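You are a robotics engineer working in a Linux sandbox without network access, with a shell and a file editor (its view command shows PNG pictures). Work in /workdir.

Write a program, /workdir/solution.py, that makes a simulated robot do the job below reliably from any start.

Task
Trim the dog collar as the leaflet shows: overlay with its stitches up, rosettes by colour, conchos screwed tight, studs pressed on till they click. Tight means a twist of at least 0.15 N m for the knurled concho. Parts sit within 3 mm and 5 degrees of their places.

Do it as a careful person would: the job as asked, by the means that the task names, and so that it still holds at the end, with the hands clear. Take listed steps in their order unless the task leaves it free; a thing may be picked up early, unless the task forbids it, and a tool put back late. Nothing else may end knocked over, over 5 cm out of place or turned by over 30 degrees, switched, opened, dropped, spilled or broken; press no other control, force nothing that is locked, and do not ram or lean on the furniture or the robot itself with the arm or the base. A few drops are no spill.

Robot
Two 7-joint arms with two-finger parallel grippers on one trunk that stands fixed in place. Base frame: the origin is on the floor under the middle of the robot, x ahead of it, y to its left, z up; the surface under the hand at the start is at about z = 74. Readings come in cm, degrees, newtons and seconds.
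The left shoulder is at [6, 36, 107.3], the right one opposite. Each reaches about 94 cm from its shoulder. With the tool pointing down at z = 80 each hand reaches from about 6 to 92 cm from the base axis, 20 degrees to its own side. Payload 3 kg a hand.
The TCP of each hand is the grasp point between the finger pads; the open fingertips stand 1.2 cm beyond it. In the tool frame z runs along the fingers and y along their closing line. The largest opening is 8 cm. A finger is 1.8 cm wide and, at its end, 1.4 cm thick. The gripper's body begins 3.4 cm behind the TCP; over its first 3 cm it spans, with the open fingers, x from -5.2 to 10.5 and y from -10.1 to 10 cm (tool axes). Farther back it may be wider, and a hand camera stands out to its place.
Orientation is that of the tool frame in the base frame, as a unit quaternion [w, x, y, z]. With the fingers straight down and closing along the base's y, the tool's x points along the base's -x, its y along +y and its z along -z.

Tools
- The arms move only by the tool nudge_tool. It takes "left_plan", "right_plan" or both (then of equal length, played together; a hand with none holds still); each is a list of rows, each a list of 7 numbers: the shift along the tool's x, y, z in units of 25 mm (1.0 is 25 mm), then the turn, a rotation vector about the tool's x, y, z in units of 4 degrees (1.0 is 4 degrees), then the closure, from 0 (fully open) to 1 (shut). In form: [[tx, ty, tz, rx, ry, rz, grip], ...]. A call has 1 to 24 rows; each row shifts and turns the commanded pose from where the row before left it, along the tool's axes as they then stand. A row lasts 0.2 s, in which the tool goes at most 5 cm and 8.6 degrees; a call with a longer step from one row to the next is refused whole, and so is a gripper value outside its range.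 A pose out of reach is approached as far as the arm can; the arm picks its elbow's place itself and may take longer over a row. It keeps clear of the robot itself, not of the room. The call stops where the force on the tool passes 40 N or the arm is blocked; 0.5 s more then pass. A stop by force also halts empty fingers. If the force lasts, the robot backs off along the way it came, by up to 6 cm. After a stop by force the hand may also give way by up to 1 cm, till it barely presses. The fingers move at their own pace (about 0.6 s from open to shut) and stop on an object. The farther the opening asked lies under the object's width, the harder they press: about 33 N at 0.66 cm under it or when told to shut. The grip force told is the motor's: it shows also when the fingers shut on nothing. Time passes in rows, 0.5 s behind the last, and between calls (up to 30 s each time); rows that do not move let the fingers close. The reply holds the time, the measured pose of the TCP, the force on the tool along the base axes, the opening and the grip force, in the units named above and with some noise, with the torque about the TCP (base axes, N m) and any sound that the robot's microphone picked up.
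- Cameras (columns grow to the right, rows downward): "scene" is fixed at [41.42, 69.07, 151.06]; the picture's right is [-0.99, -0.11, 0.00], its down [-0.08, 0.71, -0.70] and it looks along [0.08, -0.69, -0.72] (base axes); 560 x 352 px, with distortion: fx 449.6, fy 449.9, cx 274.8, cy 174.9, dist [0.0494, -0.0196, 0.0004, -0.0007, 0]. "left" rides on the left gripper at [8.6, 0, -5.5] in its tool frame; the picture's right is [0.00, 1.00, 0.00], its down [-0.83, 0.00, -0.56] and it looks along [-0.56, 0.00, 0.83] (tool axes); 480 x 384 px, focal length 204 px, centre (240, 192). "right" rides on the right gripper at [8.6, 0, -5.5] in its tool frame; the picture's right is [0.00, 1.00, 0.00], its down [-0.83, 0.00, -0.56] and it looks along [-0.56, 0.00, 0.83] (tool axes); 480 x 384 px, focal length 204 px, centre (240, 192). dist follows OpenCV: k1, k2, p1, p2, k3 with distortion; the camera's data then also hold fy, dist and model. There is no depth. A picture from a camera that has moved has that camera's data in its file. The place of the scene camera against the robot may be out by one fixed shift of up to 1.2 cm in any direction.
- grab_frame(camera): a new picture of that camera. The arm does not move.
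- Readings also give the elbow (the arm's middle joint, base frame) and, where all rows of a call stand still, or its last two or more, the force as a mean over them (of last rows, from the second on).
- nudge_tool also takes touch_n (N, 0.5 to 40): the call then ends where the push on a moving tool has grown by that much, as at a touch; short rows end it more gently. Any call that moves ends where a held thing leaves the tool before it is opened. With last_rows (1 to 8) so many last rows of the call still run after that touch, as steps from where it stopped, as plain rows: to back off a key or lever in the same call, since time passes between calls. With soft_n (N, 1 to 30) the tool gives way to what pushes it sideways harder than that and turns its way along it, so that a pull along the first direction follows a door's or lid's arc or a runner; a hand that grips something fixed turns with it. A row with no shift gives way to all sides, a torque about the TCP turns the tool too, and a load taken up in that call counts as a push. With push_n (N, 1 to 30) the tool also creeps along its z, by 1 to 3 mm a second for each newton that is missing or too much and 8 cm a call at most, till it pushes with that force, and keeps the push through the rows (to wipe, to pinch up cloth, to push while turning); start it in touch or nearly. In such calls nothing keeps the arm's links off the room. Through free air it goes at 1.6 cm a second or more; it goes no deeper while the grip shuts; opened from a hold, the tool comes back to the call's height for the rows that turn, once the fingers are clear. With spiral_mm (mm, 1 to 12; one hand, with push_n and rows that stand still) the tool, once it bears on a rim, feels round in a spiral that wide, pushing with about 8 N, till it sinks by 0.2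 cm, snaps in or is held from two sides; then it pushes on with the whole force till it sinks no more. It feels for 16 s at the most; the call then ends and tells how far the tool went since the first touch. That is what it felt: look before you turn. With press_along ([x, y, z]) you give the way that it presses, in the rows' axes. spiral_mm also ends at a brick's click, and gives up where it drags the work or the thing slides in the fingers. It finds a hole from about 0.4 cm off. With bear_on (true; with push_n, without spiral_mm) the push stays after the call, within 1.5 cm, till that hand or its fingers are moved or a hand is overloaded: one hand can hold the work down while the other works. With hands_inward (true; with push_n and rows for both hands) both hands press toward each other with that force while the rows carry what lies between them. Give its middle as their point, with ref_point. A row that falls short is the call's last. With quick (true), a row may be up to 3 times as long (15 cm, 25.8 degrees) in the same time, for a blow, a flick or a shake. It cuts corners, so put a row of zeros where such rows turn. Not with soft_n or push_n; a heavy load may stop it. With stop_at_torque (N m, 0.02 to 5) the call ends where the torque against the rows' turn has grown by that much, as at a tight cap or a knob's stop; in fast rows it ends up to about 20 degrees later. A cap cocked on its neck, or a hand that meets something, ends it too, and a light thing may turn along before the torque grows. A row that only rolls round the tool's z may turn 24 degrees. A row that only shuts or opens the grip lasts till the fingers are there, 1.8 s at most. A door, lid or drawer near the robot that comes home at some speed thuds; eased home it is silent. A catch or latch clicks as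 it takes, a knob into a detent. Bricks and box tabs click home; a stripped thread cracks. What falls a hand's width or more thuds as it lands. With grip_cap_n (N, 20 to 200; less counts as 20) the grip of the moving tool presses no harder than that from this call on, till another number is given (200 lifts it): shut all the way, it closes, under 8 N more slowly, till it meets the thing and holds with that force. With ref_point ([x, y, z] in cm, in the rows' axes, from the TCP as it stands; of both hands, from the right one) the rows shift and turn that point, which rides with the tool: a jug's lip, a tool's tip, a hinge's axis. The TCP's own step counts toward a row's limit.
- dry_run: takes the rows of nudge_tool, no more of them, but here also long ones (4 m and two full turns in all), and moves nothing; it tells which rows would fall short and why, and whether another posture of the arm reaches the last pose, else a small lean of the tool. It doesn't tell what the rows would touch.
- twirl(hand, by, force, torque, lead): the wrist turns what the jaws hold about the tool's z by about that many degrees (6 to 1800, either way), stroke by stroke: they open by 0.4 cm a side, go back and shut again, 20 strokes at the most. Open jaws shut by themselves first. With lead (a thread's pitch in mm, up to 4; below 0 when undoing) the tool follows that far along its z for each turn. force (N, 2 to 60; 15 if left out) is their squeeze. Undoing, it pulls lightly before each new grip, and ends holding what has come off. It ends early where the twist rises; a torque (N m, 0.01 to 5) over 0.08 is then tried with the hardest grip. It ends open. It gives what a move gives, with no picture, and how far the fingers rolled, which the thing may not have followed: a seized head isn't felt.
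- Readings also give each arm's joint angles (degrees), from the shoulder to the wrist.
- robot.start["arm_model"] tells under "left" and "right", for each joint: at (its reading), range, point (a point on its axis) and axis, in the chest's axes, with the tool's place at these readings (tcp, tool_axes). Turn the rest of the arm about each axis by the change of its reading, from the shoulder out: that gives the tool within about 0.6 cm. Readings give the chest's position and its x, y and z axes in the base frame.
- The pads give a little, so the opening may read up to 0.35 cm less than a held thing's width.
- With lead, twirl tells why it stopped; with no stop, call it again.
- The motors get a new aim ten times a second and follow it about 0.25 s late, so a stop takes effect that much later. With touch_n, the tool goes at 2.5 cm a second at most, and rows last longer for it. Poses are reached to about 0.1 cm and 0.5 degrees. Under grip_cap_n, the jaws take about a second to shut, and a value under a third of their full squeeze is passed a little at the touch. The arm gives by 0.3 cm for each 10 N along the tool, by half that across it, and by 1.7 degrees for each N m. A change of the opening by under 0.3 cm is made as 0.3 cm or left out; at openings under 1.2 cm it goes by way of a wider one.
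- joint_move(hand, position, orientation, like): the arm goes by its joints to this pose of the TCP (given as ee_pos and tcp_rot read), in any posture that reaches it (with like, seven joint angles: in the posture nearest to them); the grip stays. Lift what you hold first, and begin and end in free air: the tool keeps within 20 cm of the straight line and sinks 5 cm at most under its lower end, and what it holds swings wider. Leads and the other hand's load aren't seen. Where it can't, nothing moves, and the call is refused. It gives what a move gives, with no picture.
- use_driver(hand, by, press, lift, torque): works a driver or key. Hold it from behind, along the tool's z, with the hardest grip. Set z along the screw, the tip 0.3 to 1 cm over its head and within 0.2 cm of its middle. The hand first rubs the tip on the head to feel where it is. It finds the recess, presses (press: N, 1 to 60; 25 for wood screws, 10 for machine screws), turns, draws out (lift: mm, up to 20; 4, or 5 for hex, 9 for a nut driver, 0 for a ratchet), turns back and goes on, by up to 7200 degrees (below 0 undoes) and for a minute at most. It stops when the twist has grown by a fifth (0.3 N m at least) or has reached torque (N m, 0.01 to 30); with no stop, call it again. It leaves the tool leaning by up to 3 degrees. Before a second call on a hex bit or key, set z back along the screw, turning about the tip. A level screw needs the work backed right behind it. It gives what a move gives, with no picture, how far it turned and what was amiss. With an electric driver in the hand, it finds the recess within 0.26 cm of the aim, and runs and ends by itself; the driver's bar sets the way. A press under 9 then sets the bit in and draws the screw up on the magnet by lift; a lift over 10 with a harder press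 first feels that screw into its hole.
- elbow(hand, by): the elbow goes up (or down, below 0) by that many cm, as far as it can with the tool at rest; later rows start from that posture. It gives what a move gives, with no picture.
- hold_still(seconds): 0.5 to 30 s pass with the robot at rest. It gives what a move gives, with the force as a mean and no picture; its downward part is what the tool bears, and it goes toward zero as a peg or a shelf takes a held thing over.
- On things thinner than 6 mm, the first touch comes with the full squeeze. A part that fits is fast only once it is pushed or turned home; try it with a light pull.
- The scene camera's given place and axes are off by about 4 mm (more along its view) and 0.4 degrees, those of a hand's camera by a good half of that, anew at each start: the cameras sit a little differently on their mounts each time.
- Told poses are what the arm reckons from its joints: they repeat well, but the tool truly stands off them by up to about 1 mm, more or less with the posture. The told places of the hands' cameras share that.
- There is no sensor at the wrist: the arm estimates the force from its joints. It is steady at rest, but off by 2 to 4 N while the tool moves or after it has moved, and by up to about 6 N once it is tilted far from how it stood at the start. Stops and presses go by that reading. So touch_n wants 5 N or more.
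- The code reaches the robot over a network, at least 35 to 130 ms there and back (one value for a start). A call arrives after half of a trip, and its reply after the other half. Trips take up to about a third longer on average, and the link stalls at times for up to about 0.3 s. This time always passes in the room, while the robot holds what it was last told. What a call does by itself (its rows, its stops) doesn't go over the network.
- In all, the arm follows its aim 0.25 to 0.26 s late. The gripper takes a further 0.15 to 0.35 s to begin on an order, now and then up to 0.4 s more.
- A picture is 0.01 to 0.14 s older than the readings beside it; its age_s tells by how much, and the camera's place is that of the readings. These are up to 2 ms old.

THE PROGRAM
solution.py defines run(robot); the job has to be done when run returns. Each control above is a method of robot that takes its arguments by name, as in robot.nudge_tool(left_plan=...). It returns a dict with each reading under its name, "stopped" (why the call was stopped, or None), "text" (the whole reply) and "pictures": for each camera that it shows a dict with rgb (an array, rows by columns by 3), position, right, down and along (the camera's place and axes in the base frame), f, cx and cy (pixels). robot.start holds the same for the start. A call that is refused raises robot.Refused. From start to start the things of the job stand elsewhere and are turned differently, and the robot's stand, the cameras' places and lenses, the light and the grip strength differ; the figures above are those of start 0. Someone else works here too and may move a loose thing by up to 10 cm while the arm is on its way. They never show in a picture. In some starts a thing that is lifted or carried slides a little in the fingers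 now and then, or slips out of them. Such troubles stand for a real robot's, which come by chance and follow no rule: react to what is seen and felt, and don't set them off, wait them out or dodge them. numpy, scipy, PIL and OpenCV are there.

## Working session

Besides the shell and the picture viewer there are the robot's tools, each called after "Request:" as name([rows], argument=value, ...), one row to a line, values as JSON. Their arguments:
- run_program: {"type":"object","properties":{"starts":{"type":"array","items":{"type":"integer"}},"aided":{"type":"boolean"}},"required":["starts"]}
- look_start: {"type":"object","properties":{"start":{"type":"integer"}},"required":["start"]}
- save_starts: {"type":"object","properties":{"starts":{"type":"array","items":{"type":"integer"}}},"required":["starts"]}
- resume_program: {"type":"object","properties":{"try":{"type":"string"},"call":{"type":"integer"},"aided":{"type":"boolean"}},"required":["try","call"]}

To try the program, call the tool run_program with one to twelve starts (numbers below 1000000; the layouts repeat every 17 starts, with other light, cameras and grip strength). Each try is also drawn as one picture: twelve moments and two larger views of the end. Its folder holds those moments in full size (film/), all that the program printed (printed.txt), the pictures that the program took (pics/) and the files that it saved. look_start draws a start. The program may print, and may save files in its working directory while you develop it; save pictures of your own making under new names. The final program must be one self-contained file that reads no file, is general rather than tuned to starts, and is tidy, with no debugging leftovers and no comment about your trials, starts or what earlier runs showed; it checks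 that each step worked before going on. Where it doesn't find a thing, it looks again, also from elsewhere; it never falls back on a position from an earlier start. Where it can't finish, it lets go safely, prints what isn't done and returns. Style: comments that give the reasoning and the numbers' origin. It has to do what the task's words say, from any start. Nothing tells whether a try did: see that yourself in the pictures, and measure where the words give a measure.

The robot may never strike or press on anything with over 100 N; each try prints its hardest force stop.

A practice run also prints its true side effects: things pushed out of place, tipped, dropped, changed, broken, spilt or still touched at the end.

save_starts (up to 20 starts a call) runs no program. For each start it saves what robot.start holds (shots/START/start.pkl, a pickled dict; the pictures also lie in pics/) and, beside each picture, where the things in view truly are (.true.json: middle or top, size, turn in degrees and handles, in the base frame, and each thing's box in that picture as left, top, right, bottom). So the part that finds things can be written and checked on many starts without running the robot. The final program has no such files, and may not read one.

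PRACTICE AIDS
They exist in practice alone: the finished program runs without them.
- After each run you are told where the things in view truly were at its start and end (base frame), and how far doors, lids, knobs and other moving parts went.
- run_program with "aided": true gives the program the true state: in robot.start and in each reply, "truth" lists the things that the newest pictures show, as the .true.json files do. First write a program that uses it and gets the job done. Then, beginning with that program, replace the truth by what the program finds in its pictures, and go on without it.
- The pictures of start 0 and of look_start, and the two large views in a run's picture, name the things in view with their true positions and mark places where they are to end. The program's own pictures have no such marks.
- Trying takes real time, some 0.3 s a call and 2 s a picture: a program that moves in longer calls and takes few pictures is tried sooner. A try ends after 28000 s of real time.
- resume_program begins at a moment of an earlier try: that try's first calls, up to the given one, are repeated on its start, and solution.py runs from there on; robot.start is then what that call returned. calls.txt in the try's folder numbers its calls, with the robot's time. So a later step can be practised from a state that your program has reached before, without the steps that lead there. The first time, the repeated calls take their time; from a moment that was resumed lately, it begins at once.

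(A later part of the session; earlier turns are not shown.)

View /workdir/view/a.png

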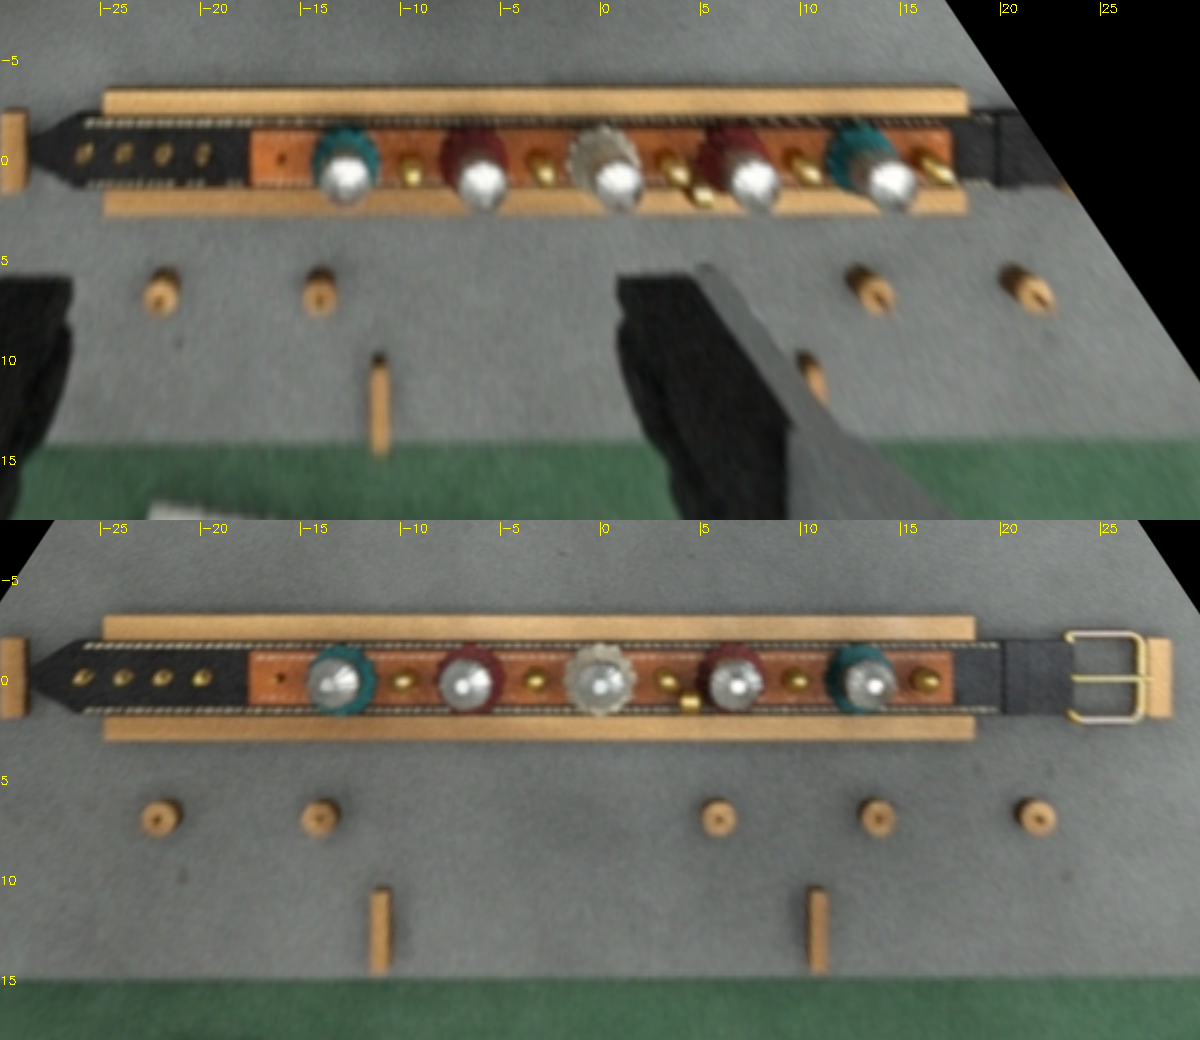

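```bash
cd /workdir && ls && wc -l src/*.py && cat src/10_head.py src/20_view.py src/30_shape.py
```

```text
base0.py
build.sh
cal.pkl
dat.py
dev_log.py
dev_tail.py
devv.py
ed.py
exp1.py
lg.sh
mont.py
pics
q1.py
rd.py
rows.pkl
runs
shots
sm.sh
solution.py
src
src_v14
start0
t_b.py
t_cal.py
t_f.py
t_g.py
t_j.py
t_k.py
t_k2.py
t_l.py
t_m.py
t_o.py
t_p.py
t_s.py
t_x.py
view
vis.py
x_reach.py
xa.py
xb.py
xd.py
   82 src/10_head.py
   82 src/20_view.py
  150 src/30_shape.py
  120 src/40_collar.py
   76 src/42_overlay.py
   95 src/45_survey.py
   35 src/47_leaflet.py
  200 src/50_arm.py
   89 src/60_grasp.py
  228 src/70_job.py
  292 src/75_job.py
   12 src/80_run.py
 1461 total
"""Trim the dog collar: overlay, rosettes, conchos, studs, in the leaflet's order.

The holes leave under a millimetre of play on the posts, while the hand cameras are told up to
4 mm wrong. So each hand first calibrates its camera on the collar's stitches, and from then on
measures every part, and the post it goes on, from close by just before it acts.

Lengths are in cm, angles in degrees, forces in N. Poses are 4 x 4 matrices in the base frame.
The collar's own frame lies on its top face at the middle post, with y towards the buckle.
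"""
from collections import namedtuple
from functools import cache
from itertools import islice, product

import cv2
import numpy as np
from scipy.optimize import least_squares
from scipy.spatial.transform import Rotation

# ---------------------------------------------------------------- the kit, measured from pictures
TABLE_Z = 74.0                  # from the task; each hand refines it by touching the board
BOARD_THICK = 1.4
BOARD_X, BOARD_Y = (-18.5, 15.5), (-36.0, 36.0)      # its edges in the collar's frame
TABLE_X = -22.5                 # the table's near edge, likewise
COLLAR_THICK = 0.45
RAIL_X, RAIL_Y = (2.05, 3.05), (-24.6, 18.9)         # the two wooden rails of the jig
JIG = (-3.05, 3.05), (-30.0, 29.5)                   # with its end stops
LEAFLET_X = 18.0                # the leaflet's foot behind the board; it leans back from there
POST_PITCH = 3.2                # posts -5 to 5; the even ones are tall and threaded
TALL_POSTS, SHORT_POSTS = (-4, -2, 0, 2, 4), (5, 3, 1, -1, -3, -5)
TALL_POST, SHORT_POST = 1.35, 0.85                   # heights over the collar
OVERLAY_SIZE = (2.6, 35.0, 0.3)

# Two dashed seams at x = +-offset, from y = first to last; a dash has its middle at y = phase.
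Seams = namedtuple("Seams", "offset first last pitch phase")
COLLAR_SEAMS = Seams(1.627, -25.0, 19.5, 0.502, -0.175)
OVERLAY_SEAMS = Seams(1.02, -17.0, 17.0, 0.503, 0.03)

UP = np.array([0.0, 0.0, 1.0])


# ---------------------------------------------------------------- poses
def turn(rotvec):
    return Rotation.from_rotvec(np.radians(rotvec)).as_matrix()


def pose(place, axes=np.eye(3)):
    result = np.eye(4)
    result[:3, :3], result[:3, 3] = axes, place
    return result


def moved(frame, change):
    """The frame shifted by change[:3] and turned by change[3:], both in its own axes."""
    return frame @ pose(change[:3], turn(change[3:]))


def apply(frame, points):
    return np.asarray(points, float) @ frame[:3, :3].T + frame[:3, 3]


def unit(vector):
    return vector / (np.linalg.norm(vector, axis=-1, keepdims=True) + 1e-9)


def heading(direction):
    return np.degrees(np.arctan2(direction[1], direction[0]))


def angle_between(a, b):
    return np.degrees(np.arccos(np.clip(unit(a) @ unit(b), -1, 1)))


def grid(*steps):
    """All combinations of the given values, one to a row."""
    return np.stack(np.meshgrid(*steps, indexing="ij"), -1).reshape(-1, len(steps)).astype(float)


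def span(reach, step):
    count = round(reach / step)
    return np.arange(-count, count + 1) * step


# ---------------------------------------------------------------- pictures
class View:
    """A hand camera's picture, with the tool's pose and the correction of the camera's place."""

    def __init__(self, picture, tool, opening, correction):
        self.rgb = picture["rgb"].astype(np.float32)
        self.focal = picture["f"]
        self.middle = np.array([picture["cx"], picture["cy"]]) - 0.5      # told from the pixels' corner
        axes = np.column_stack([picture[name] for name in ("right", "down", "along")])
        self.told = pose(picture["position"], axes)
        self.tool = tool
        self.correct(correction)
        self.clear = self._clear_of_hand(opening)
        self._fields = {}

    def correct(self, correction):
        self.camera = moved(self.told, correction)
        self.eye = self.camera[:3, 3]

    def depth(self, points):
        return np.maximum((np.asarray(points) - self.eye) @ self.camera[:3, 2], 0.1)

    def project(self, points):
        across = (np.asarray(points) - self.eye) @ self.camera[:3, :2]
        return self.middle + self.focal * across / self.depth(points)[..., None]

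    def on_level(self, pixel, z):
        """Where the ray through a pixel meets the level z."""
        ray = self.camera[:3, :3] @ np.append((pixel - self.middle) / self.focal, 1)
        return self.eye + ray * (z - self.eye[2]) / ray[2]

    @staticmethod
    def read(image, pixels):
        """Values between the pixels; zero outside the picture."""
        flat = np.reshape(pixels, (-1, 2)).astype(np.float32)
        width = 1024                                  # cv2.remap takes only maps of a limited side
        padded = np.pad(flat, ((0, -len(flat) % width), (0, 0))).reshape(-1, width, 2)
        values = cv2.remap(image, padded, None, cv2.INTER_LINEAR).reshape(-1, *image.shape[2:])
        return values[:len(flat)].reshape(*np.shape(pixels)[:-1], *image.shape[2:])

    def sample(self, image, points):
        return self.read(image, self.project(points))

    def shows(self, points):
        return self.sample(self.clear, points) > 0.99

    def _clear_of_hand(self, opening):
        """1 where the picture shows the room, 0 on the fingers and the gripper's body."""
        clear = np.ones(self.rgb.shape[:2], np.float32)
        clear[364:] = 0
        # Sections through a finger: tool z, half width, inner and outer face beyond the opening.
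        sections = [(1.25, 0.95, 0, 1.5), (-1.0, 1.0, 0, 1.7), (-3.4, 1.3, 0.5, 3.2)]
        for side, (a, b) in product((-1, 1), zip(sections, sections[1:])):
            corners = [(x, side * (opening / 2 + y), z) for z, half, *faces in (a, b)
                       for x in (-half, half) for y in faces]
            hull = cv2.convexHull(self.project(apply(self.tool, corners)).round().astype(np.int32))
            cv2.fillConvexPoly(clear, hull, 0)
        return cv2.erode(clear, np.ones((3, 3)))

    def edge_field(self, blur):
        """Each pixel's edge direction as (cos, sin) of twice its angle, so that it has no sign.

        Dividing by the contrast nearby makes faint and glaring edges count alike. Shiny parts
        need that: they are brighter than their ground in one place and darker in the next.
        """
        if not self._fields:
            image = cv2.GaussianBlur(np.log(self.rgb + 25), (0, 0), 0.8)
            dy, dx = np.gradient(image, axis=(0, 1))
            field = np.dstack([(dx * dx - dy * dy).sum(-1), 2 * (dx * dy).sum(-1)])
            energy = (dx * dx + dy * dy).sum(-1)
            grain = 4 * np.median(energy)
            self._fields[0] = field * (self.clear / (cv2.GaussianBlur(energy, (0, 0), 2.5) + grain))[..., None]
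        if blur not in self._fields:
            self._fields[blur] = cv2.GaussianBlur(self._fields[0], (0, 0), blur)
        return self._fields[blur]


def warmth(rgb):
    """Red against blue: high for wood, brass and the overlay, near zero for board and collar."""
    return (rgb[..., 0] - rgb[..., 2]) / (rgb.sum(-1) + 60)


# ---------------------------------------------------------------- round parts
def axes_about(axis):
    first = unit(np.cross(axis, UP if abs(axis[2]) < 0.9 else (1, 0, 0)))
    return np.array([first, np.cross(axis, first), axis])


class Shape:
    """A turned part as a mesh whose edges are matched to the edges in pictures.

    The profile runs as (radius, height, sharp) from the middle of the underside to the middle of
    the top. A mesh edge shows where it is sharp and faces the camera, or is part of the outline.
    """

    def __init__(self, profile, fluted=(), sides=24):
        self.radius = max(r for r, _, _ in profile)
        self.height = max(h for _, h, _ in profile)
        wall = [h for r, h, _ in profile if r == self.radius]
        self.waist = np.mean(wall) - self.height / 2          # the middle of the wall, where it is gripped
        self.corners = np.array([(r, h - self.height / 2) for r, h, _ in profile])
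        angles = np.arange(sides) * 2 * np.pi / sides
        half = np.pi / sides

        def ring(r, h, offset=0.0):
            return np.column_stack([r * np.cos(angles + offset), r * np.sin(angles + offset), np.full(sides, h)])

        steps = np.diff([p[:2] for p in profile], axis=0)
        normals = unit(np.column_stack([steps[:, 1], -steps[:, 0]]))
        edges = []            # rows of: middle, extent, the two faces' normals, weight if no outline
        for i, (r, h, sharp) in enumerate(profile[1:-1]):
            edges.append((ring(r, h), ring(2 * half * r, 0, np.pi / 2), ring(*normals[i]), ring(*normals[i + 1]), sharp))
        for i, (step, normal) in enumerate(zip(steps, normals)):
            count = int(np.ceil(np.hypot(*step) / 0.3)) if step[1] else 0
            for k in range(count):
                r, h = profile[i][:2] + step * (k + 0.5) / count
                edges.append((ring(r, h), ring(*step / count), ring(*normal, -half), ring(*normal, half),
                              FLUTE_WEIGHT * (i in fluted)))
        self.middles, self.extents, self.faces_a, self.faces_b = (np.vstack([e[k] for e in edges]) for k in range(4))
        self.middles[:, 2] -= self.height / 2
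        self.weights = np.repeat([e[4] for e in edges], sides)

    def underside(self, axis):
        """How far the lowest point lies below the centre."""
        return (self.corners @ (np.hypot(axis[0], axis[1]), -axis[2])).max()

    def clearance(self, centre, axis, ground):
        """The least height of the part over the ground; below zero where it would cut into it."""
        points = centre + self.middles @ axes_about(axis)
        return (points[:, 2] - ground(points)).min()

    def edges(self, view, centre, axis):
        """The edges that show: their pixels, their lengths, and their directions as in edge_field."""
        axes = axes_about(axis)
        to_eye = axes @ (view.eye - centre) - self.middles
        front_a, front_b = (self.faces_a * to_eye).sum(1) > 0, (self.faces_b * to_eye).sum(1) > 0
        weights = np.where(front_a != front_b, 1.0, self.weights * front_a)
        shown = weights > 0
        points = centre + self.middles[shown] @ axes
        pixels = view.project(points)
        extents = view.project(points + 0.01 * self.extents[shown] @ axes) - pixels
        normal = np.arctan2(extents[:, 0], -extents[:, 1])
        lengths = 100 * np.hypot(*extents.T) * weights[shown] * view.depth(centre) / view.focal
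        return pixels, lengths, np.column_stack([np.cos(2 * normal), np.sin(2 * normal)])

    def match(self, view, centre, axis, shifts, blur):
        """For each shift of the part, the length of its edges that the picture bears out."""
        pixels, lengths, ways = self.edges(view, centre, axis)
        # Small shifts only move and scale the part's picture.
        scales = view.depth(centre) / view.depth(centre + shifts)
        shifted = view.project(centre + shifts)[:, None] + scales[:, None, None] * (pixels - view.project(centre))
        field = view.read(view.edge_field(blur), shifted)
        return field.reshape(len(shifts), -1) @ (lengths[:, None] * ways).ravel(), lengths.sum()


FLUTE_WEIGHT = 0.25             # only some flutes catch the light
CONCHO = Shape([(0, 0, 0), (0.27, 0, 1), (1.16, 0, 1), (1.16, 0.9, 1), (0.32, 1.3, 1), (0, 1.3, 0)], fluted=(2, 3))
STUD = Shape([(0, 0, 0), (0.24, 0, 1), (0.655, 0, 1), (0.655, 0.72, 1), (0.35, 1.04, 0), (0.12, 1.2, 0), (0, 1.2, 0)])
ROSETTE = Shape([(0, 0, 0), (0.28, 0, 1), (1.74, 0, 1), (1.74, 0.4, 0.6), (0.28, 0.4, 1), (0, 0.4, 0)])

Found = namedtuple("Found", "centre axis score")


def directions(tilts, step):
    return [turn(h * UP) @ turn((0, tilt, 0)) @ UP for tilt in tilts
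            for h in (np.arange(0, 360, step) if tilt % 180 else [0])]


def best_shift(shape, views, centre, axis, shifts, blur):
    """The best of the shifts. Each cm of edge that the part should show costs a little."""
    matches = [shape.match(view, centre, axis, shifts, blur) for view in views]
    scores = sum(found - 0.3 * length for found, length in matches) / len(views)
    return Found(centre + shifts[scores.argmax()], axis, scores.max())


def refine(shape, views, part, turning=True):
    """Narrow a rough match down to about 0.2 mm and 2 degrees."""
    for step, blur, lean in ((0.08, 1.5, 10), (0.05, 1.0, 6), (0.03, 0.7, 4), (0.015, 0.7, 2)):
        shifts = grid(*[span(2 * step, step)] * 3)
        part = best_shift(shape, views, part.centre, part.axis, shifts, blur)
        for _ in range(3 * turning):
            side = unit(np.cross(part.axis, (0.3, 0.5, 0.4)))
            leaned = [turn(lean * turn(h * part.axis) @ side) @ part.axis for h in range(0, 360, 60)]
            other = max((best_shift(shape, views, part.centre, a, shifts, blur) for a in leaned), key=lambda f: f.score)
            if other.score <= part.score:
                break
            part = other
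    return part


def locate(shape, views, guess, ground, reach=1.5):
    """The part near the guess, however it lies. The first view looks down on it."""
    flat = grid(span(reach, 0.12), span(reach, 0.12), [0])
    rough = []
    for axis in directions((0, 25, 50, 70, 90, 115, 150, 180), 24):
        centre = best_shift(shape, views[:1], guess, axis, flat, 2.0).centre
        ray = (centre - views[0].eye) / (centre - views[0].eye)[2]
        shifts = (span(2.4, 0.12)[:, None, None] * ray + grid(span(0.12, 0.12), span(0.12, 0.12), [0])).reshape(-1, 3)
        above = centre[2] + shifts[:, 2] - shape.underside(axis) > ground(centre + shifts) - 0.2
        rough.append(best_shift(shape, views, centre, axis, shifts[above], 2.0))
    level = [refine(shape, views, f, turning=False) for f in (rough[0], rough[-1])]
    tilted = [refine(shape, views, f) for f in sorted(rough, key=lambda f: -f.score)[:5]]
    # The wall's edges fit as well with the part end for end, so that is always tried too.
    for options in (level, tilted):
        best = max(options, key=lambda f: f.score)
        other = Found(best.centre + 2 * shape.waist * best.axis, -best.axis, 0)
        options.append(refine(shape, views, other, turning=options is tilted))

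    def credit(part):
        # Nearly every part lies flat, and a slight tilt can always fit some noise: it must do clearly better.
        # And a part rests on the ground: it doesn't cut into it, and floats only on a peg or another part.
        gap = shape.clearance(part.centre, part.axis, ground)
        doubt = 0.15 * (abs(part.axis[2]) < 1) + 0.5 * np.clip(abs(gap) - 0.15, 0, 0.3) + max(-gap - 0.3, 0)
        return part.score - doubt * abs(part.score)

    return max(level + tilted, key=credit)


def likeness(shape, view, part, share=0.5):
    """How well a view bears out the part's edges, in the worse share of the sectors that show.

    A straight edge or a corner of the board fits a part well too, but only on one or two sides.
    """
    pixels, lengths, ways = shape.edges(view, part.centre, part.axis)
    lengths = lengths * (view.read(view.clear, pixels) > 0.99)
    found = lengths * (view.read(view.edge_field(0.7), pixels) * ways).sum(1)
    sectors = (heading((pixels - view.project(part.centre)).T) // 45).astype(int) % 8
    found, lengths = (np.bincount(sectors, values, 8) for values in (found, lengths))
    shown = lengths > 0.3 * shape.radius
    return np.sort(found[shown] / lengths[shown])[:int(share * shown.sum())].mean() if shown.sum() > 2 else 0.0
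```

```bash
cd /workdir && cat src/45_survey.py src/50_arm.py src/60_grasp.py
```

```text
# ---------------------------------------------------------------- finding the loose parts
# Each kind's colour is a range of log(red / green), log(blue / green) and log lightness, all
# against the grey board: what the parts showed under different cameras, widened.
Kind = namedtuple("Kind", "shape low high")
KINDS = {
    "teal rosette": Kind(ROSETTE, (-2.0, -0.12, -1.2), (-0.5, 0.25, 0.4)),
    "red rosette": Kind(ROSETTE, (0.55, -0.25, -1.3), (1.6, 0.2, 0.2)),
    "cream rosette": Kind(ROSETTE, (-0.05, -0.28, -0.1), (0.19, -0.02, 1.3)),
    "concho": Kind(CONCHO, (-0.13, -0.15, -0.7), (0.14, 0.1, 1.2)),
    "stud": Kind(STUD, (0.0, -1.2, -1.3), (0.45, -0.17, 0.25)),
}
Loose = namedtuple("Loose", "kind centre likeness")


class Bench:
    """The board and the table under it, placed by the collar's frame."""

    def __init__(self, collar):
        self.collar = collar
        self.top = collar[2, 3] - COLLAR_THICK

    def at(self, x, y, height=0.0):
        """The point so far from the middle post and so high over the board."""
        return np.append(apply(self.collar, (x, y, 0))[:2], self.top + height)

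    def local(self, points):
        return (np.asarray(points) - self.collar[:3, 3]) @ self.collar[:3, :3]

    def within(self, points, xs, ys, margin=0.0):
        x, y, _ = np.moveaxis(self.local(points), -1, 0)
        return (x > xs[0] - margin) & (x < xs[1] + margin) & (y > ys[0] - margin) & (y < ys[1] + margin)

    def ground(self, points, margin=-0.3):
        return self.top - BOARD_THICK * ~self.within(points, BOARD_X, BOARD_Y, margin)

    def hides(self, view, centre):
        """Whether the board stands between the camera and the foot of a part on the table."""
        foot = np.append(centre[:2], self.ground(centre, 0))
        return foot[2] < self.top and self.within(view.on_level(view.project(foot), self.top), BOARD_X, BOARD_Y)

    def white(self, view, near=None):
        """The grey board's colour in this view: it tells the camera's colour cast and exposure.

        Glare and the arm's shadow change it from place to place, so it can be taken near a point.
        """
        points = apply(self.collar, grid(np.r_[-17:-4, 4:11], np.arange(-34, 35), [-COLLAR_THICK]))
        points = points[view.shows(points)]
        if near is not None:
            points = points[np.argsort(np.linalg.norm(points - near, axis=1))[:100]]
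        return np.median(view.sample(view.rgb, points), axis=0) if len(points) > 10 else np.median(view.rgb, (0, 1))


def blobs(view, bench, radius):
    """Places where edges run all ways within the radius; the straight edges of the board don't."""
    cell = 0.1
    xs, ys = np.arange(BOARD_X[0] - 6, BOARD_X[1] + 4, cell), np.arange(BOARD_Y[0] - 5, BOARD_Y[1] + 5, cell)
    points = apply(bench.collar, grid(xs, ys, [0.3])).reshape(len(xs), len(ys), 3)
    plan = cv2.GaussianBlur(view.sample(np.log(view.rgb + 25), points), (0, 0), 1.0)
    rays = unit(points - view.eye)
    usable = cv2.erode((view.shows(points) & (rays[..., 2] < -0.55)).astype(np.float32), np.ones((7, 7)))
    dx, dy = np.gradient(plan, axis=(0, 1))
    soften = usable / np.sqrt((dx * dx + dy * dy).sum(-1) + 0.03 ** 2)
    xx, xy, yy = (cv2.GaussianBlur(p.sum(-1) * soften, (0, 0), 0.7 * radius / cell) for p in (dx * dx, dx * dy, dy * dy))
    weaker = xx + yy - np.hypot(xx - yy, 2 * xy)
    peaks = (weaker == cv2.dilate(weaker, np.ones((15, 15)))) & (weaker * usable > 0.03)     # parts give 0.05 and more
    return points[peaks]


def has_colour(view, bench, name, centres):
    """For each of these neighbouring centres, whether the view has this kind's colour about it."""
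    kind = KINDS[name]
    rings = centres[:, None] + 0.6 * kind.shape.radius * np.array(directions([90], 30))
    colours = logs_of(view.sample(view.rgb, rings), bench.white(view, centres.mean(0)))
    # Leather is evenly coloured; metal only on the whole, between its highlights.
    low, high = np.percentile(colours, (10, 90) if kind.shape is ROSETTE else (50, 50), axis=1)
    return np.all((low > kind.low) & (high < kind.high), axis=-1)


def spot(view, bench):
    """The parts that a view from above shows, to within about half a cm."""
    seen = []
    near, nearer = grid(span(1.6, 0.16), span(1.6, 0.16), [0]), grid(span(0.12, 0.04), span(0.12, 0.04), [0])
    for shape in (ROSETTE, CONCHO, STUD):
        axes = directions([0, 30] if shape is ROSETTE else [0, 50, 90, 180], 45)
        for blob in blobs(view, bench, shape.radius):
            blob = view.on_level(view.project(blob), bench.ground(blob) + 0.7)
            for name in (name for name in KINDS if KINDS[name].shape is shape):
                shifts = near[has_colour(view, bench, name, blob + near)]
                if len(shifts) > 5:
                    rough = sorted((best_shift(shape, [view], blob, axis, shifts, 1.0) for axis in axes), key=lambda f: -f.score)
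                    parts = [best_shift(shape, [view], part.centre, part.axis, nearer, 0.7) for part in rough[:4]]
                    seen.append(max((Loose(name, p.centre, likeness(shape, view, p)) for p in parts), key=lambda p: p.likeness))
    return seen


# ---------------------------------------------------------------- the arms
class Trouble(Exception):
    """Something went amiss that a new look and a new attempt may put right."""


class Stuck(Exception):
    """The job can't go on."""


FINGERTIP = 1.2                 # beyond the TCP
FOLDED, REACH = 31.0, 79.5      # from the shoulder, seen from above, with the fingers down
EASY = (42.0, 70.0)             # the stretch that leaves the wrist room to lean
# By the arm's model, the wrist's joints lie so far behind and beside the TCP, and at most so far from the shoulder.
WRIST_BEHIND, WRIST_BESIDE, ARM_LENGTH = 20.7, 8.8, 71.9
TRAVEL = 5.6                    # TCP over the board: the fingertips clear mounted conchos by 1.7 cm

# A part as the fingers hold it: its centre and axis in the tool frame, and the pose it was taken in.
Held = namedtuple("Held", "kind centre axis origin")


def aim(place, yaw, pitch=0.0):
    """A tool pose with the fingers down. At yaw 0 the camera is on the robot's side; pitch lifts it."""
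    return pose(place, turn(yaw * UP) @ np.diag([-1.0, 1.0, -1.0]) @ turn((0, pitch, 0)))


def raised(tool, by):
    return pose(tool[:3, 3] + by * UP, tool[:3, :3])


class Arm:
    def __init__(self, robot, name):
        self.robot, self.name = robot, name
        self.side = 1 if name == "left" else -1
        self.shoulder = np.array([6.0, 36.0 * self.side, 107.3])
        self.reply = robot.start
        self.posture = self.reading("joint angles")
        self.clicked = False
        self.closure = 0.0
        self.held = None                    # what the fingers carry, and their opening on it
        self.held_width = 0.0
        self.correction = np.zeros(6)       # of the camera's place
        self.middle = 0.0                   # of the fingers, from the told TCP along the tool's y
        self.bench = None                   # as this arm reckons it; the two differ by a mm or two

    def reading(self, name):
        return self.reply[f"{self.name}_{name}"]

    @property
    def tool(self):
        w, x, y, z = self.reading("tcp_rot")
        return pose(self.reading("ee_pos"), Rotation.from_quat([x, y, z, w]).as_matrix()) @ pose((0, self.middle, 0))

    def yaw_of(self, tool):
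        """The tool's yaw, counted within the wrist's range: that is wide on the arm's own side."""
        return self.side * ((self.side * (heading(tool[:3, 1]) - 90) + 250) % 360 - 250)

    def usual_yaw(self, strap=None):
        """The yaw at which the fingers close across the collar, with the camera on the arm's own side."""
        return heading((self.bench.collar if strap is None else strap)[:3, 0]) - 90 * self.side

    def stretch(self, point):
        return np.linalg.norm((point - self.shoulder)[:2])

    def strain(self, points):
        """By how much the worst of the points is too near or too far for an easy reach."""
        return max(0, *(max((EASY[0] - s) / 2, s - EASY[1]) for s in map(self.stretch, points)))

    def suits(self, tool):
        """Whether the pose is in reach and leaves the wrist clear of its stop, where it would flip over.

        By the arm's model, joint 6 stands at the stretch less 32 with the fingers down on the table,
        loses 1.7 degrees for each that the hand leans towards the shoulder, and ends at -33.
        A leaning hand needs some reach to spare, to rise and come upright again.
        """
        place, fingers = tool[:3, 3], tool[:3, 2]
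        lean = np.degrees(np.arcsin(fingers[:2] @ unit((place - self.shoulder)[:2])))
        out = place - self.shoulder
        length = np.hypot(out @ fingers - WRIST_BEHIND, np.linalg.norm(np.cross(out, fingers)) - WRIST_BESIDE)
        return (self.stretch(place) > FOLDED and self.stretch(place) - 32 - 1.7 * lean > -15
                and length < ARM_LENGTH + 0.3 - 5 * np.hypot(*fingers[:2]))

    def rows(self, start, end, step, swing=8):
        """Rows from one pose to another, each at most so many cm and degrees long."""
        start, end = (frame @ pose((0, -self.middle, 0)) for frame in (start, end))
        shift = end[:3, 3] - start[:3, 3]
        rotvec = Rotation.from_matrix(start[:3, :3].T @ end[:3, :3]).as_rotvec(degrees=True)
        count = int(max(np.linalg.norm(shift) / step, np.linalg.norm(rotvec) / swing)) + 1
        return [[*map(float, shift @ start[:3, :3] @ turn(rotvec * k / count) / count / 2.5),
                 *map(float, rotvec / count / 4), self.closure] for k in range(count)]

    def play(self, rows, **options):
        """Run the rows; True if a touch or force stopped them."""
        for first in range(0, len(rows), 24):
            self.reply = self.robot.nudge_tool(**{f"{self.name}_plan": rows[first:first + 24]}, **options)
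            self.clicked |= "snap" in (self.reply.get("heard") or "")
            self.check_hold()
            if self.reply["stopped"]:
                return True
        return False

    def check_hold(self):
        if self.held and self.reading("grip_width") < self.held_width - 0.5:
            kind, self.held = self.held.kind, None
            raise Trouble(f"the {kind} slipped out of the fingers")

    def still(self, count=1):
        return [[0, 0, 0, 0, 0, 0, self.closure]] * count

    def move(self, target, step=4.5):
        """Rows start from the measured pose, so that each move also takes out the last one's error."""
        if self.play(self.rows(self.tool, target, step)):
            raise Trouble(f"the {self.name} arm was stopped: {self.reply['stopped']}")
        if np.linalg.norm((self.tool - target)[:3, 3]) > 2.5 or angle_between(self.tool[:3, 2], target[:3, 2]) > 8:
            raise Trouble(f"the {self.name} arm fell short")

    def feel(self, target, force=7, step=0.1):
        """Move slowly till a touch; the force reading is off by up to 4 N, so 7 N is the least to trust."""
        return self.play(self.rows(self.tool, target, step), touch_n=force)

    def route(self, target):
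        """Poses that lead up, across and down, so that the hand passes over everything on the board."""
        start = self.tool
        height = (self.bench.top if self.bench else TABLE_Z + BOARD_THICK) + TRAVEL
        if max(angle_between(frame[:3, 2], -UP) for frame in (start, target)) > 10:
            height += 2.5                             # a leaning hand's body hangs lower than its fingers
        first, last = (raised(frame, max(height - frame[2, 3], 0)) for frame in (start, target))
        yaws = self.yaw_of(start), self.yaw_of(target)
        poses = [first] if first[2, 3] > start[2, 3] + 0.5 else []
        if abs(yaws[1] - yaws[0]) > 140:              # the short way round may be past the wrist's stop
            poses.append(aim((first + last)[:3, 3] / 2, np.mean(yaws)))
        return poses + ([last, target] if last[2, 3] > target[2, 3] + 0.1 else [target])

    def can_reach(self, target):
        if not self.suits(target):
            return False
        poses = [self.tool] + self.route(target)
        rows = [row for start, end in zip(poses, poses[1:]) for row in self.rows(start, end, 30, 45)]
        return f"{self.name} hand would fall short" not in self.robot.dry_run(**{f"{self.name}_plan": rows})

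    def travel(self, target):
        for stop in self.route(target):
            self.move(stop, 2.5 if self.held else 4.5)          # a part that slips out shouldn't be flung far

    def close_in(self, target, height):
        """Come down to this height over the target.

        Friction swallows moves under a mm, so sideways errors are taken out along with the steps down.
        """
        for extra in (1.0, 0.5, 0.0):
            if self.feel(raised(target, height + extra), step=0.4 if extra else 0.25):
                return

    def open(self, width):
        self.held = None
        self.closure = max(1 - width / 8, 0.0)
        self.play(self.still())

    def shut(self):
        self.closure = 1.0
        self.play(self.still(2))

    def grasp(self, kind, width, centre, axis):
        """Shut on a part that is this wide between the fingers, and lift it."""
        self.shut()
        self.held_width = self.reading("grip_width")
        if not -0.45 < self.held_width - width < 0.2:           # the pads give by up to 0.35
            raise Trouble(f"the fingers didn't get the {kind} by its sides")
        # Closing centres the part between the fingers and squares it to them.
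        centre, axis = apply(np.linalg.inv(self.tool), centre), axis @ self.tool[:3, :3]
        square = (0, 1, 0) if abs(axis[1]) > 0.7 else (1, 0, 1)
        self.held = Held(kind, centre * (1, 0, 1), unit(axis * square), self.tool)
        self.move(raised(self.tool, 1.5), step=0.8)

    def look(self):
        # A picture is up to 0.14 s older than its pose, so the arm has to be quite at rest.
        self.play(self.still())
        picture = self.robot.grab_frame(camera=self.name)["pictures"][self.name]
        return View(picture, self.tool, self.reading("grip_width"), self.correction)

    def look_from(self, place, yaw, pitch=0.0):
        """A view past the open fingers from this place of the TCP, or from the nearest one within reach."""
        outward = unit((place - self.shoulder) * (1, 1, 0))
        excess = self.stretch(place) - np.clip(self.stretch(place), FOLDED, REACH)
        self.travel(aim(place - excess * outward, yaw, pitch))
        self.closure = 0.0
        return self.look()

    def unflip(self):
        """Return to the starting posture if the wrist has turned over, which halves its reach."""
        if abs(self.reading("joint angles")[4]) > 100:
            self.play(self.rows(self.tool, raised(self.tool, TABLE_Z + 24 - self.tool[2, 3]), 3))
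            self.reply = self.robot.joint_move(hand=self.name, position=[45, 25 * self.side, TABLE_Z + 30],
                                               orientation=[0, 0, 1, 0], like=self.posture)

    def park(self):
        """Aside and well over the table, out of the other arm's way."""
        self.travel(raised(self.tool, 4))
        self.travel(aim((38, 52 * self.side, 100), 0))


# ---------------------------------------------------------------- planning a grip
Obstacle = namedtuple("Obstacle", "place radius top")
Grip = namedtuple("Grip", "tool opening width")
LEAN_UP, LEAN_DOWN = 52, 28     # pitch at which the gripper's body, or its camera, nearly meets the board
LEVEL = 12                      # a part that tilts less lies flat


@cache
def hand_points(opening):
    """The hand's lower outline in the tool frame: fingers, body and camera."""
    across = opening / 2 + np.linspace(0, 1.4, 4)
    return np.vstack([grid(span(0.9, 0.45), np.r_[across, -across], [FINGERTIP, 0.4, -0.5]),
                      grid([-5.1], span(10, 1), [-4.3]), grid(span(2.5, 1.25), span(10, 1), [-3.4]),
                      grid([7, 8.8, 10.5], span(2.4, 1.2), [-4.3])])


def headroom(points, bench, obstacles, margin):
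    """The least height of the points over what lies under them, with everything widened by the margin."""
    heights = bench.ground(points, margin)
    heights[bench.within(points, *JIG, margin)] = bench.top + COLLAR_THICK + 0.05
    heights[bench.within(points, (-1.3, 1.3), JIG[1], margin)] = bench.top + COLLAR_THICK + OVERLAY_SIZE[2]
    behind = bench.local(points)[:, 0] + margin - LEAFLET_X
    heights[behind > 0] = bench.top + 1.2 * behind[behind > 0]
    for place, radius, top in obstacles:
        near = np.hypot(*(points - place)[:, :2].T) < radius + margin
        heights[near] = np.maximum(heights[near], top)
    return (points[:, 2] - heights).min()


def signed_tilt(axis, yaw):
    """The part's tilt towards the camera's side of a hand at this yaw."""
    return np.degrees(np.arctan2(axis @ aim((0, 0, 0), yaw)[:3, 0], axis[2]))


def turn_to_rest(tilt, most):
    """How far to turn a part so that it comes to rest as near upright as it can.

    From 42 degrees the parts drop onto their base (they would topple at 52), and within 14 degrees
    of lying on their side they stay there (a concho falls back on its face at 17).
    """
    for rest, slack in ((0, 42), (90, 14)):
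        if tilt - most <= rest + slack:
            return min(tilt - rest, most)
    return 0.0


def approaches(arm, shape, axis):
    """Ways to grip a part that lies so, as (cost, yaw, pitch, width). The cost is in degrees of tilt left."""
    usual, tilt = arm.usual_yaw(), angle_between(axis, UP)
    if tilt <= LEVEL:                                 # a rosette should keep its petals square to the collar
        askew = 0.5 if shape is ROSETTE else 0.05
        return [(askew * abs(off), usual + off, 0, 2 * shape.radius) for off in span(150, 15)]
    inverted = tilt >= 180 - LEVEL
    # The fingers close across the axis; a few degrees off, they turn the part as they shut.
    yaws = ([(usual + off, 0) for off in span(150, 15)] if inverted else
            [(heading(axis) + half + off, 0.7 * abs(off)) for half in span(360, 180) for off in span(14, 7)])
    options = []
    for (yaw, cost), pitch in product(yaws, range(-LEAN_DOWN, LEAN_UP + 1, 4)):
        lean = 180 if inverted else signed_tilt(axis, yaw)
        most = LEAN_UP - pitch if lean > 0 else LEAN_DOWN + pitch
        done = turn_to_rest(abs(lean), most - 3)      # with a little to spare for the measured poses
        cost += abs(lean) - done + 0.3 * max(done - most + 25, 0) + 0.3 * abs(pitch) + 0.05 * abs(yaw - usual)
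        options.append((cost, yaw, pitch, 2 * shape.radius))
    if abs(tilt - 90) < LEVEL:                        # hemmed in at its sides, it is taken by its ends
        options += [(200, heading(axis) + quarter, 0, shape.height) for quarter in (-270, -90, 90, 270)]
    return options


def grips(arm, shape, part, obstacles):
    """Grips that keep the hand clear of everything, the best first."""
    options = [o for o in approaches(arm, shape, part.axis) if -190 < o[1] * arm.side < 65]       # the wrist's range
    # Depth is from the TCP to the wall's middle. A part that stands flat needs the fingertips to end
    # over its base; a tilted one is held the safer the nearer it is to the pads' middle.
    depths = (0.85, 0.92, 1.0, 1.07) if angle_between(part.axis, UP) <= LEVEL else (0.3, 0.5, 0.7, 0.85, 1.0, 1.07)
    # Tight spots call for less play, smaller margins, and a grip off the fingers' middle.
    fits = [(toll + 40 * abs(aside) + 25 * depth, play, margin, gap, pose((aside, 0, -depth)))
            for toll, play, margin, gap in ((0, 1.0, 0.6, 0.13), (6, 0.8, 0.3, 0.13), (20, 0.6, 0.12, 0.06))
            for aside in (0, 0.25, -0.25, 0.45, -0.45) for depth in depths]
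    obstacles = [o for o in obstacles if 0.5 < np.linalg.norm((o.place - part.centre)[:2]) < 16]  # not what it sits on
    waist, done = part.centre + shape.waist * part.axis, set()
    for option, (_, play, margin, gap, offset) in sorted(product(options, fits), key=lambda c: c[0][0] + c[1][0]):
        _, yaw, pitch, width = option
        if option not in done:
            tool = aim(waist, yaw, pitch) @ offset
            if not arm.suits(tool):
                done.add(option)
            elif headroom(apply(tool, hand_points(width + play)), arm.bench, obstacles, margin) > gap:
                done.add(option)
                yield Grip(tool, width + play, width)
```

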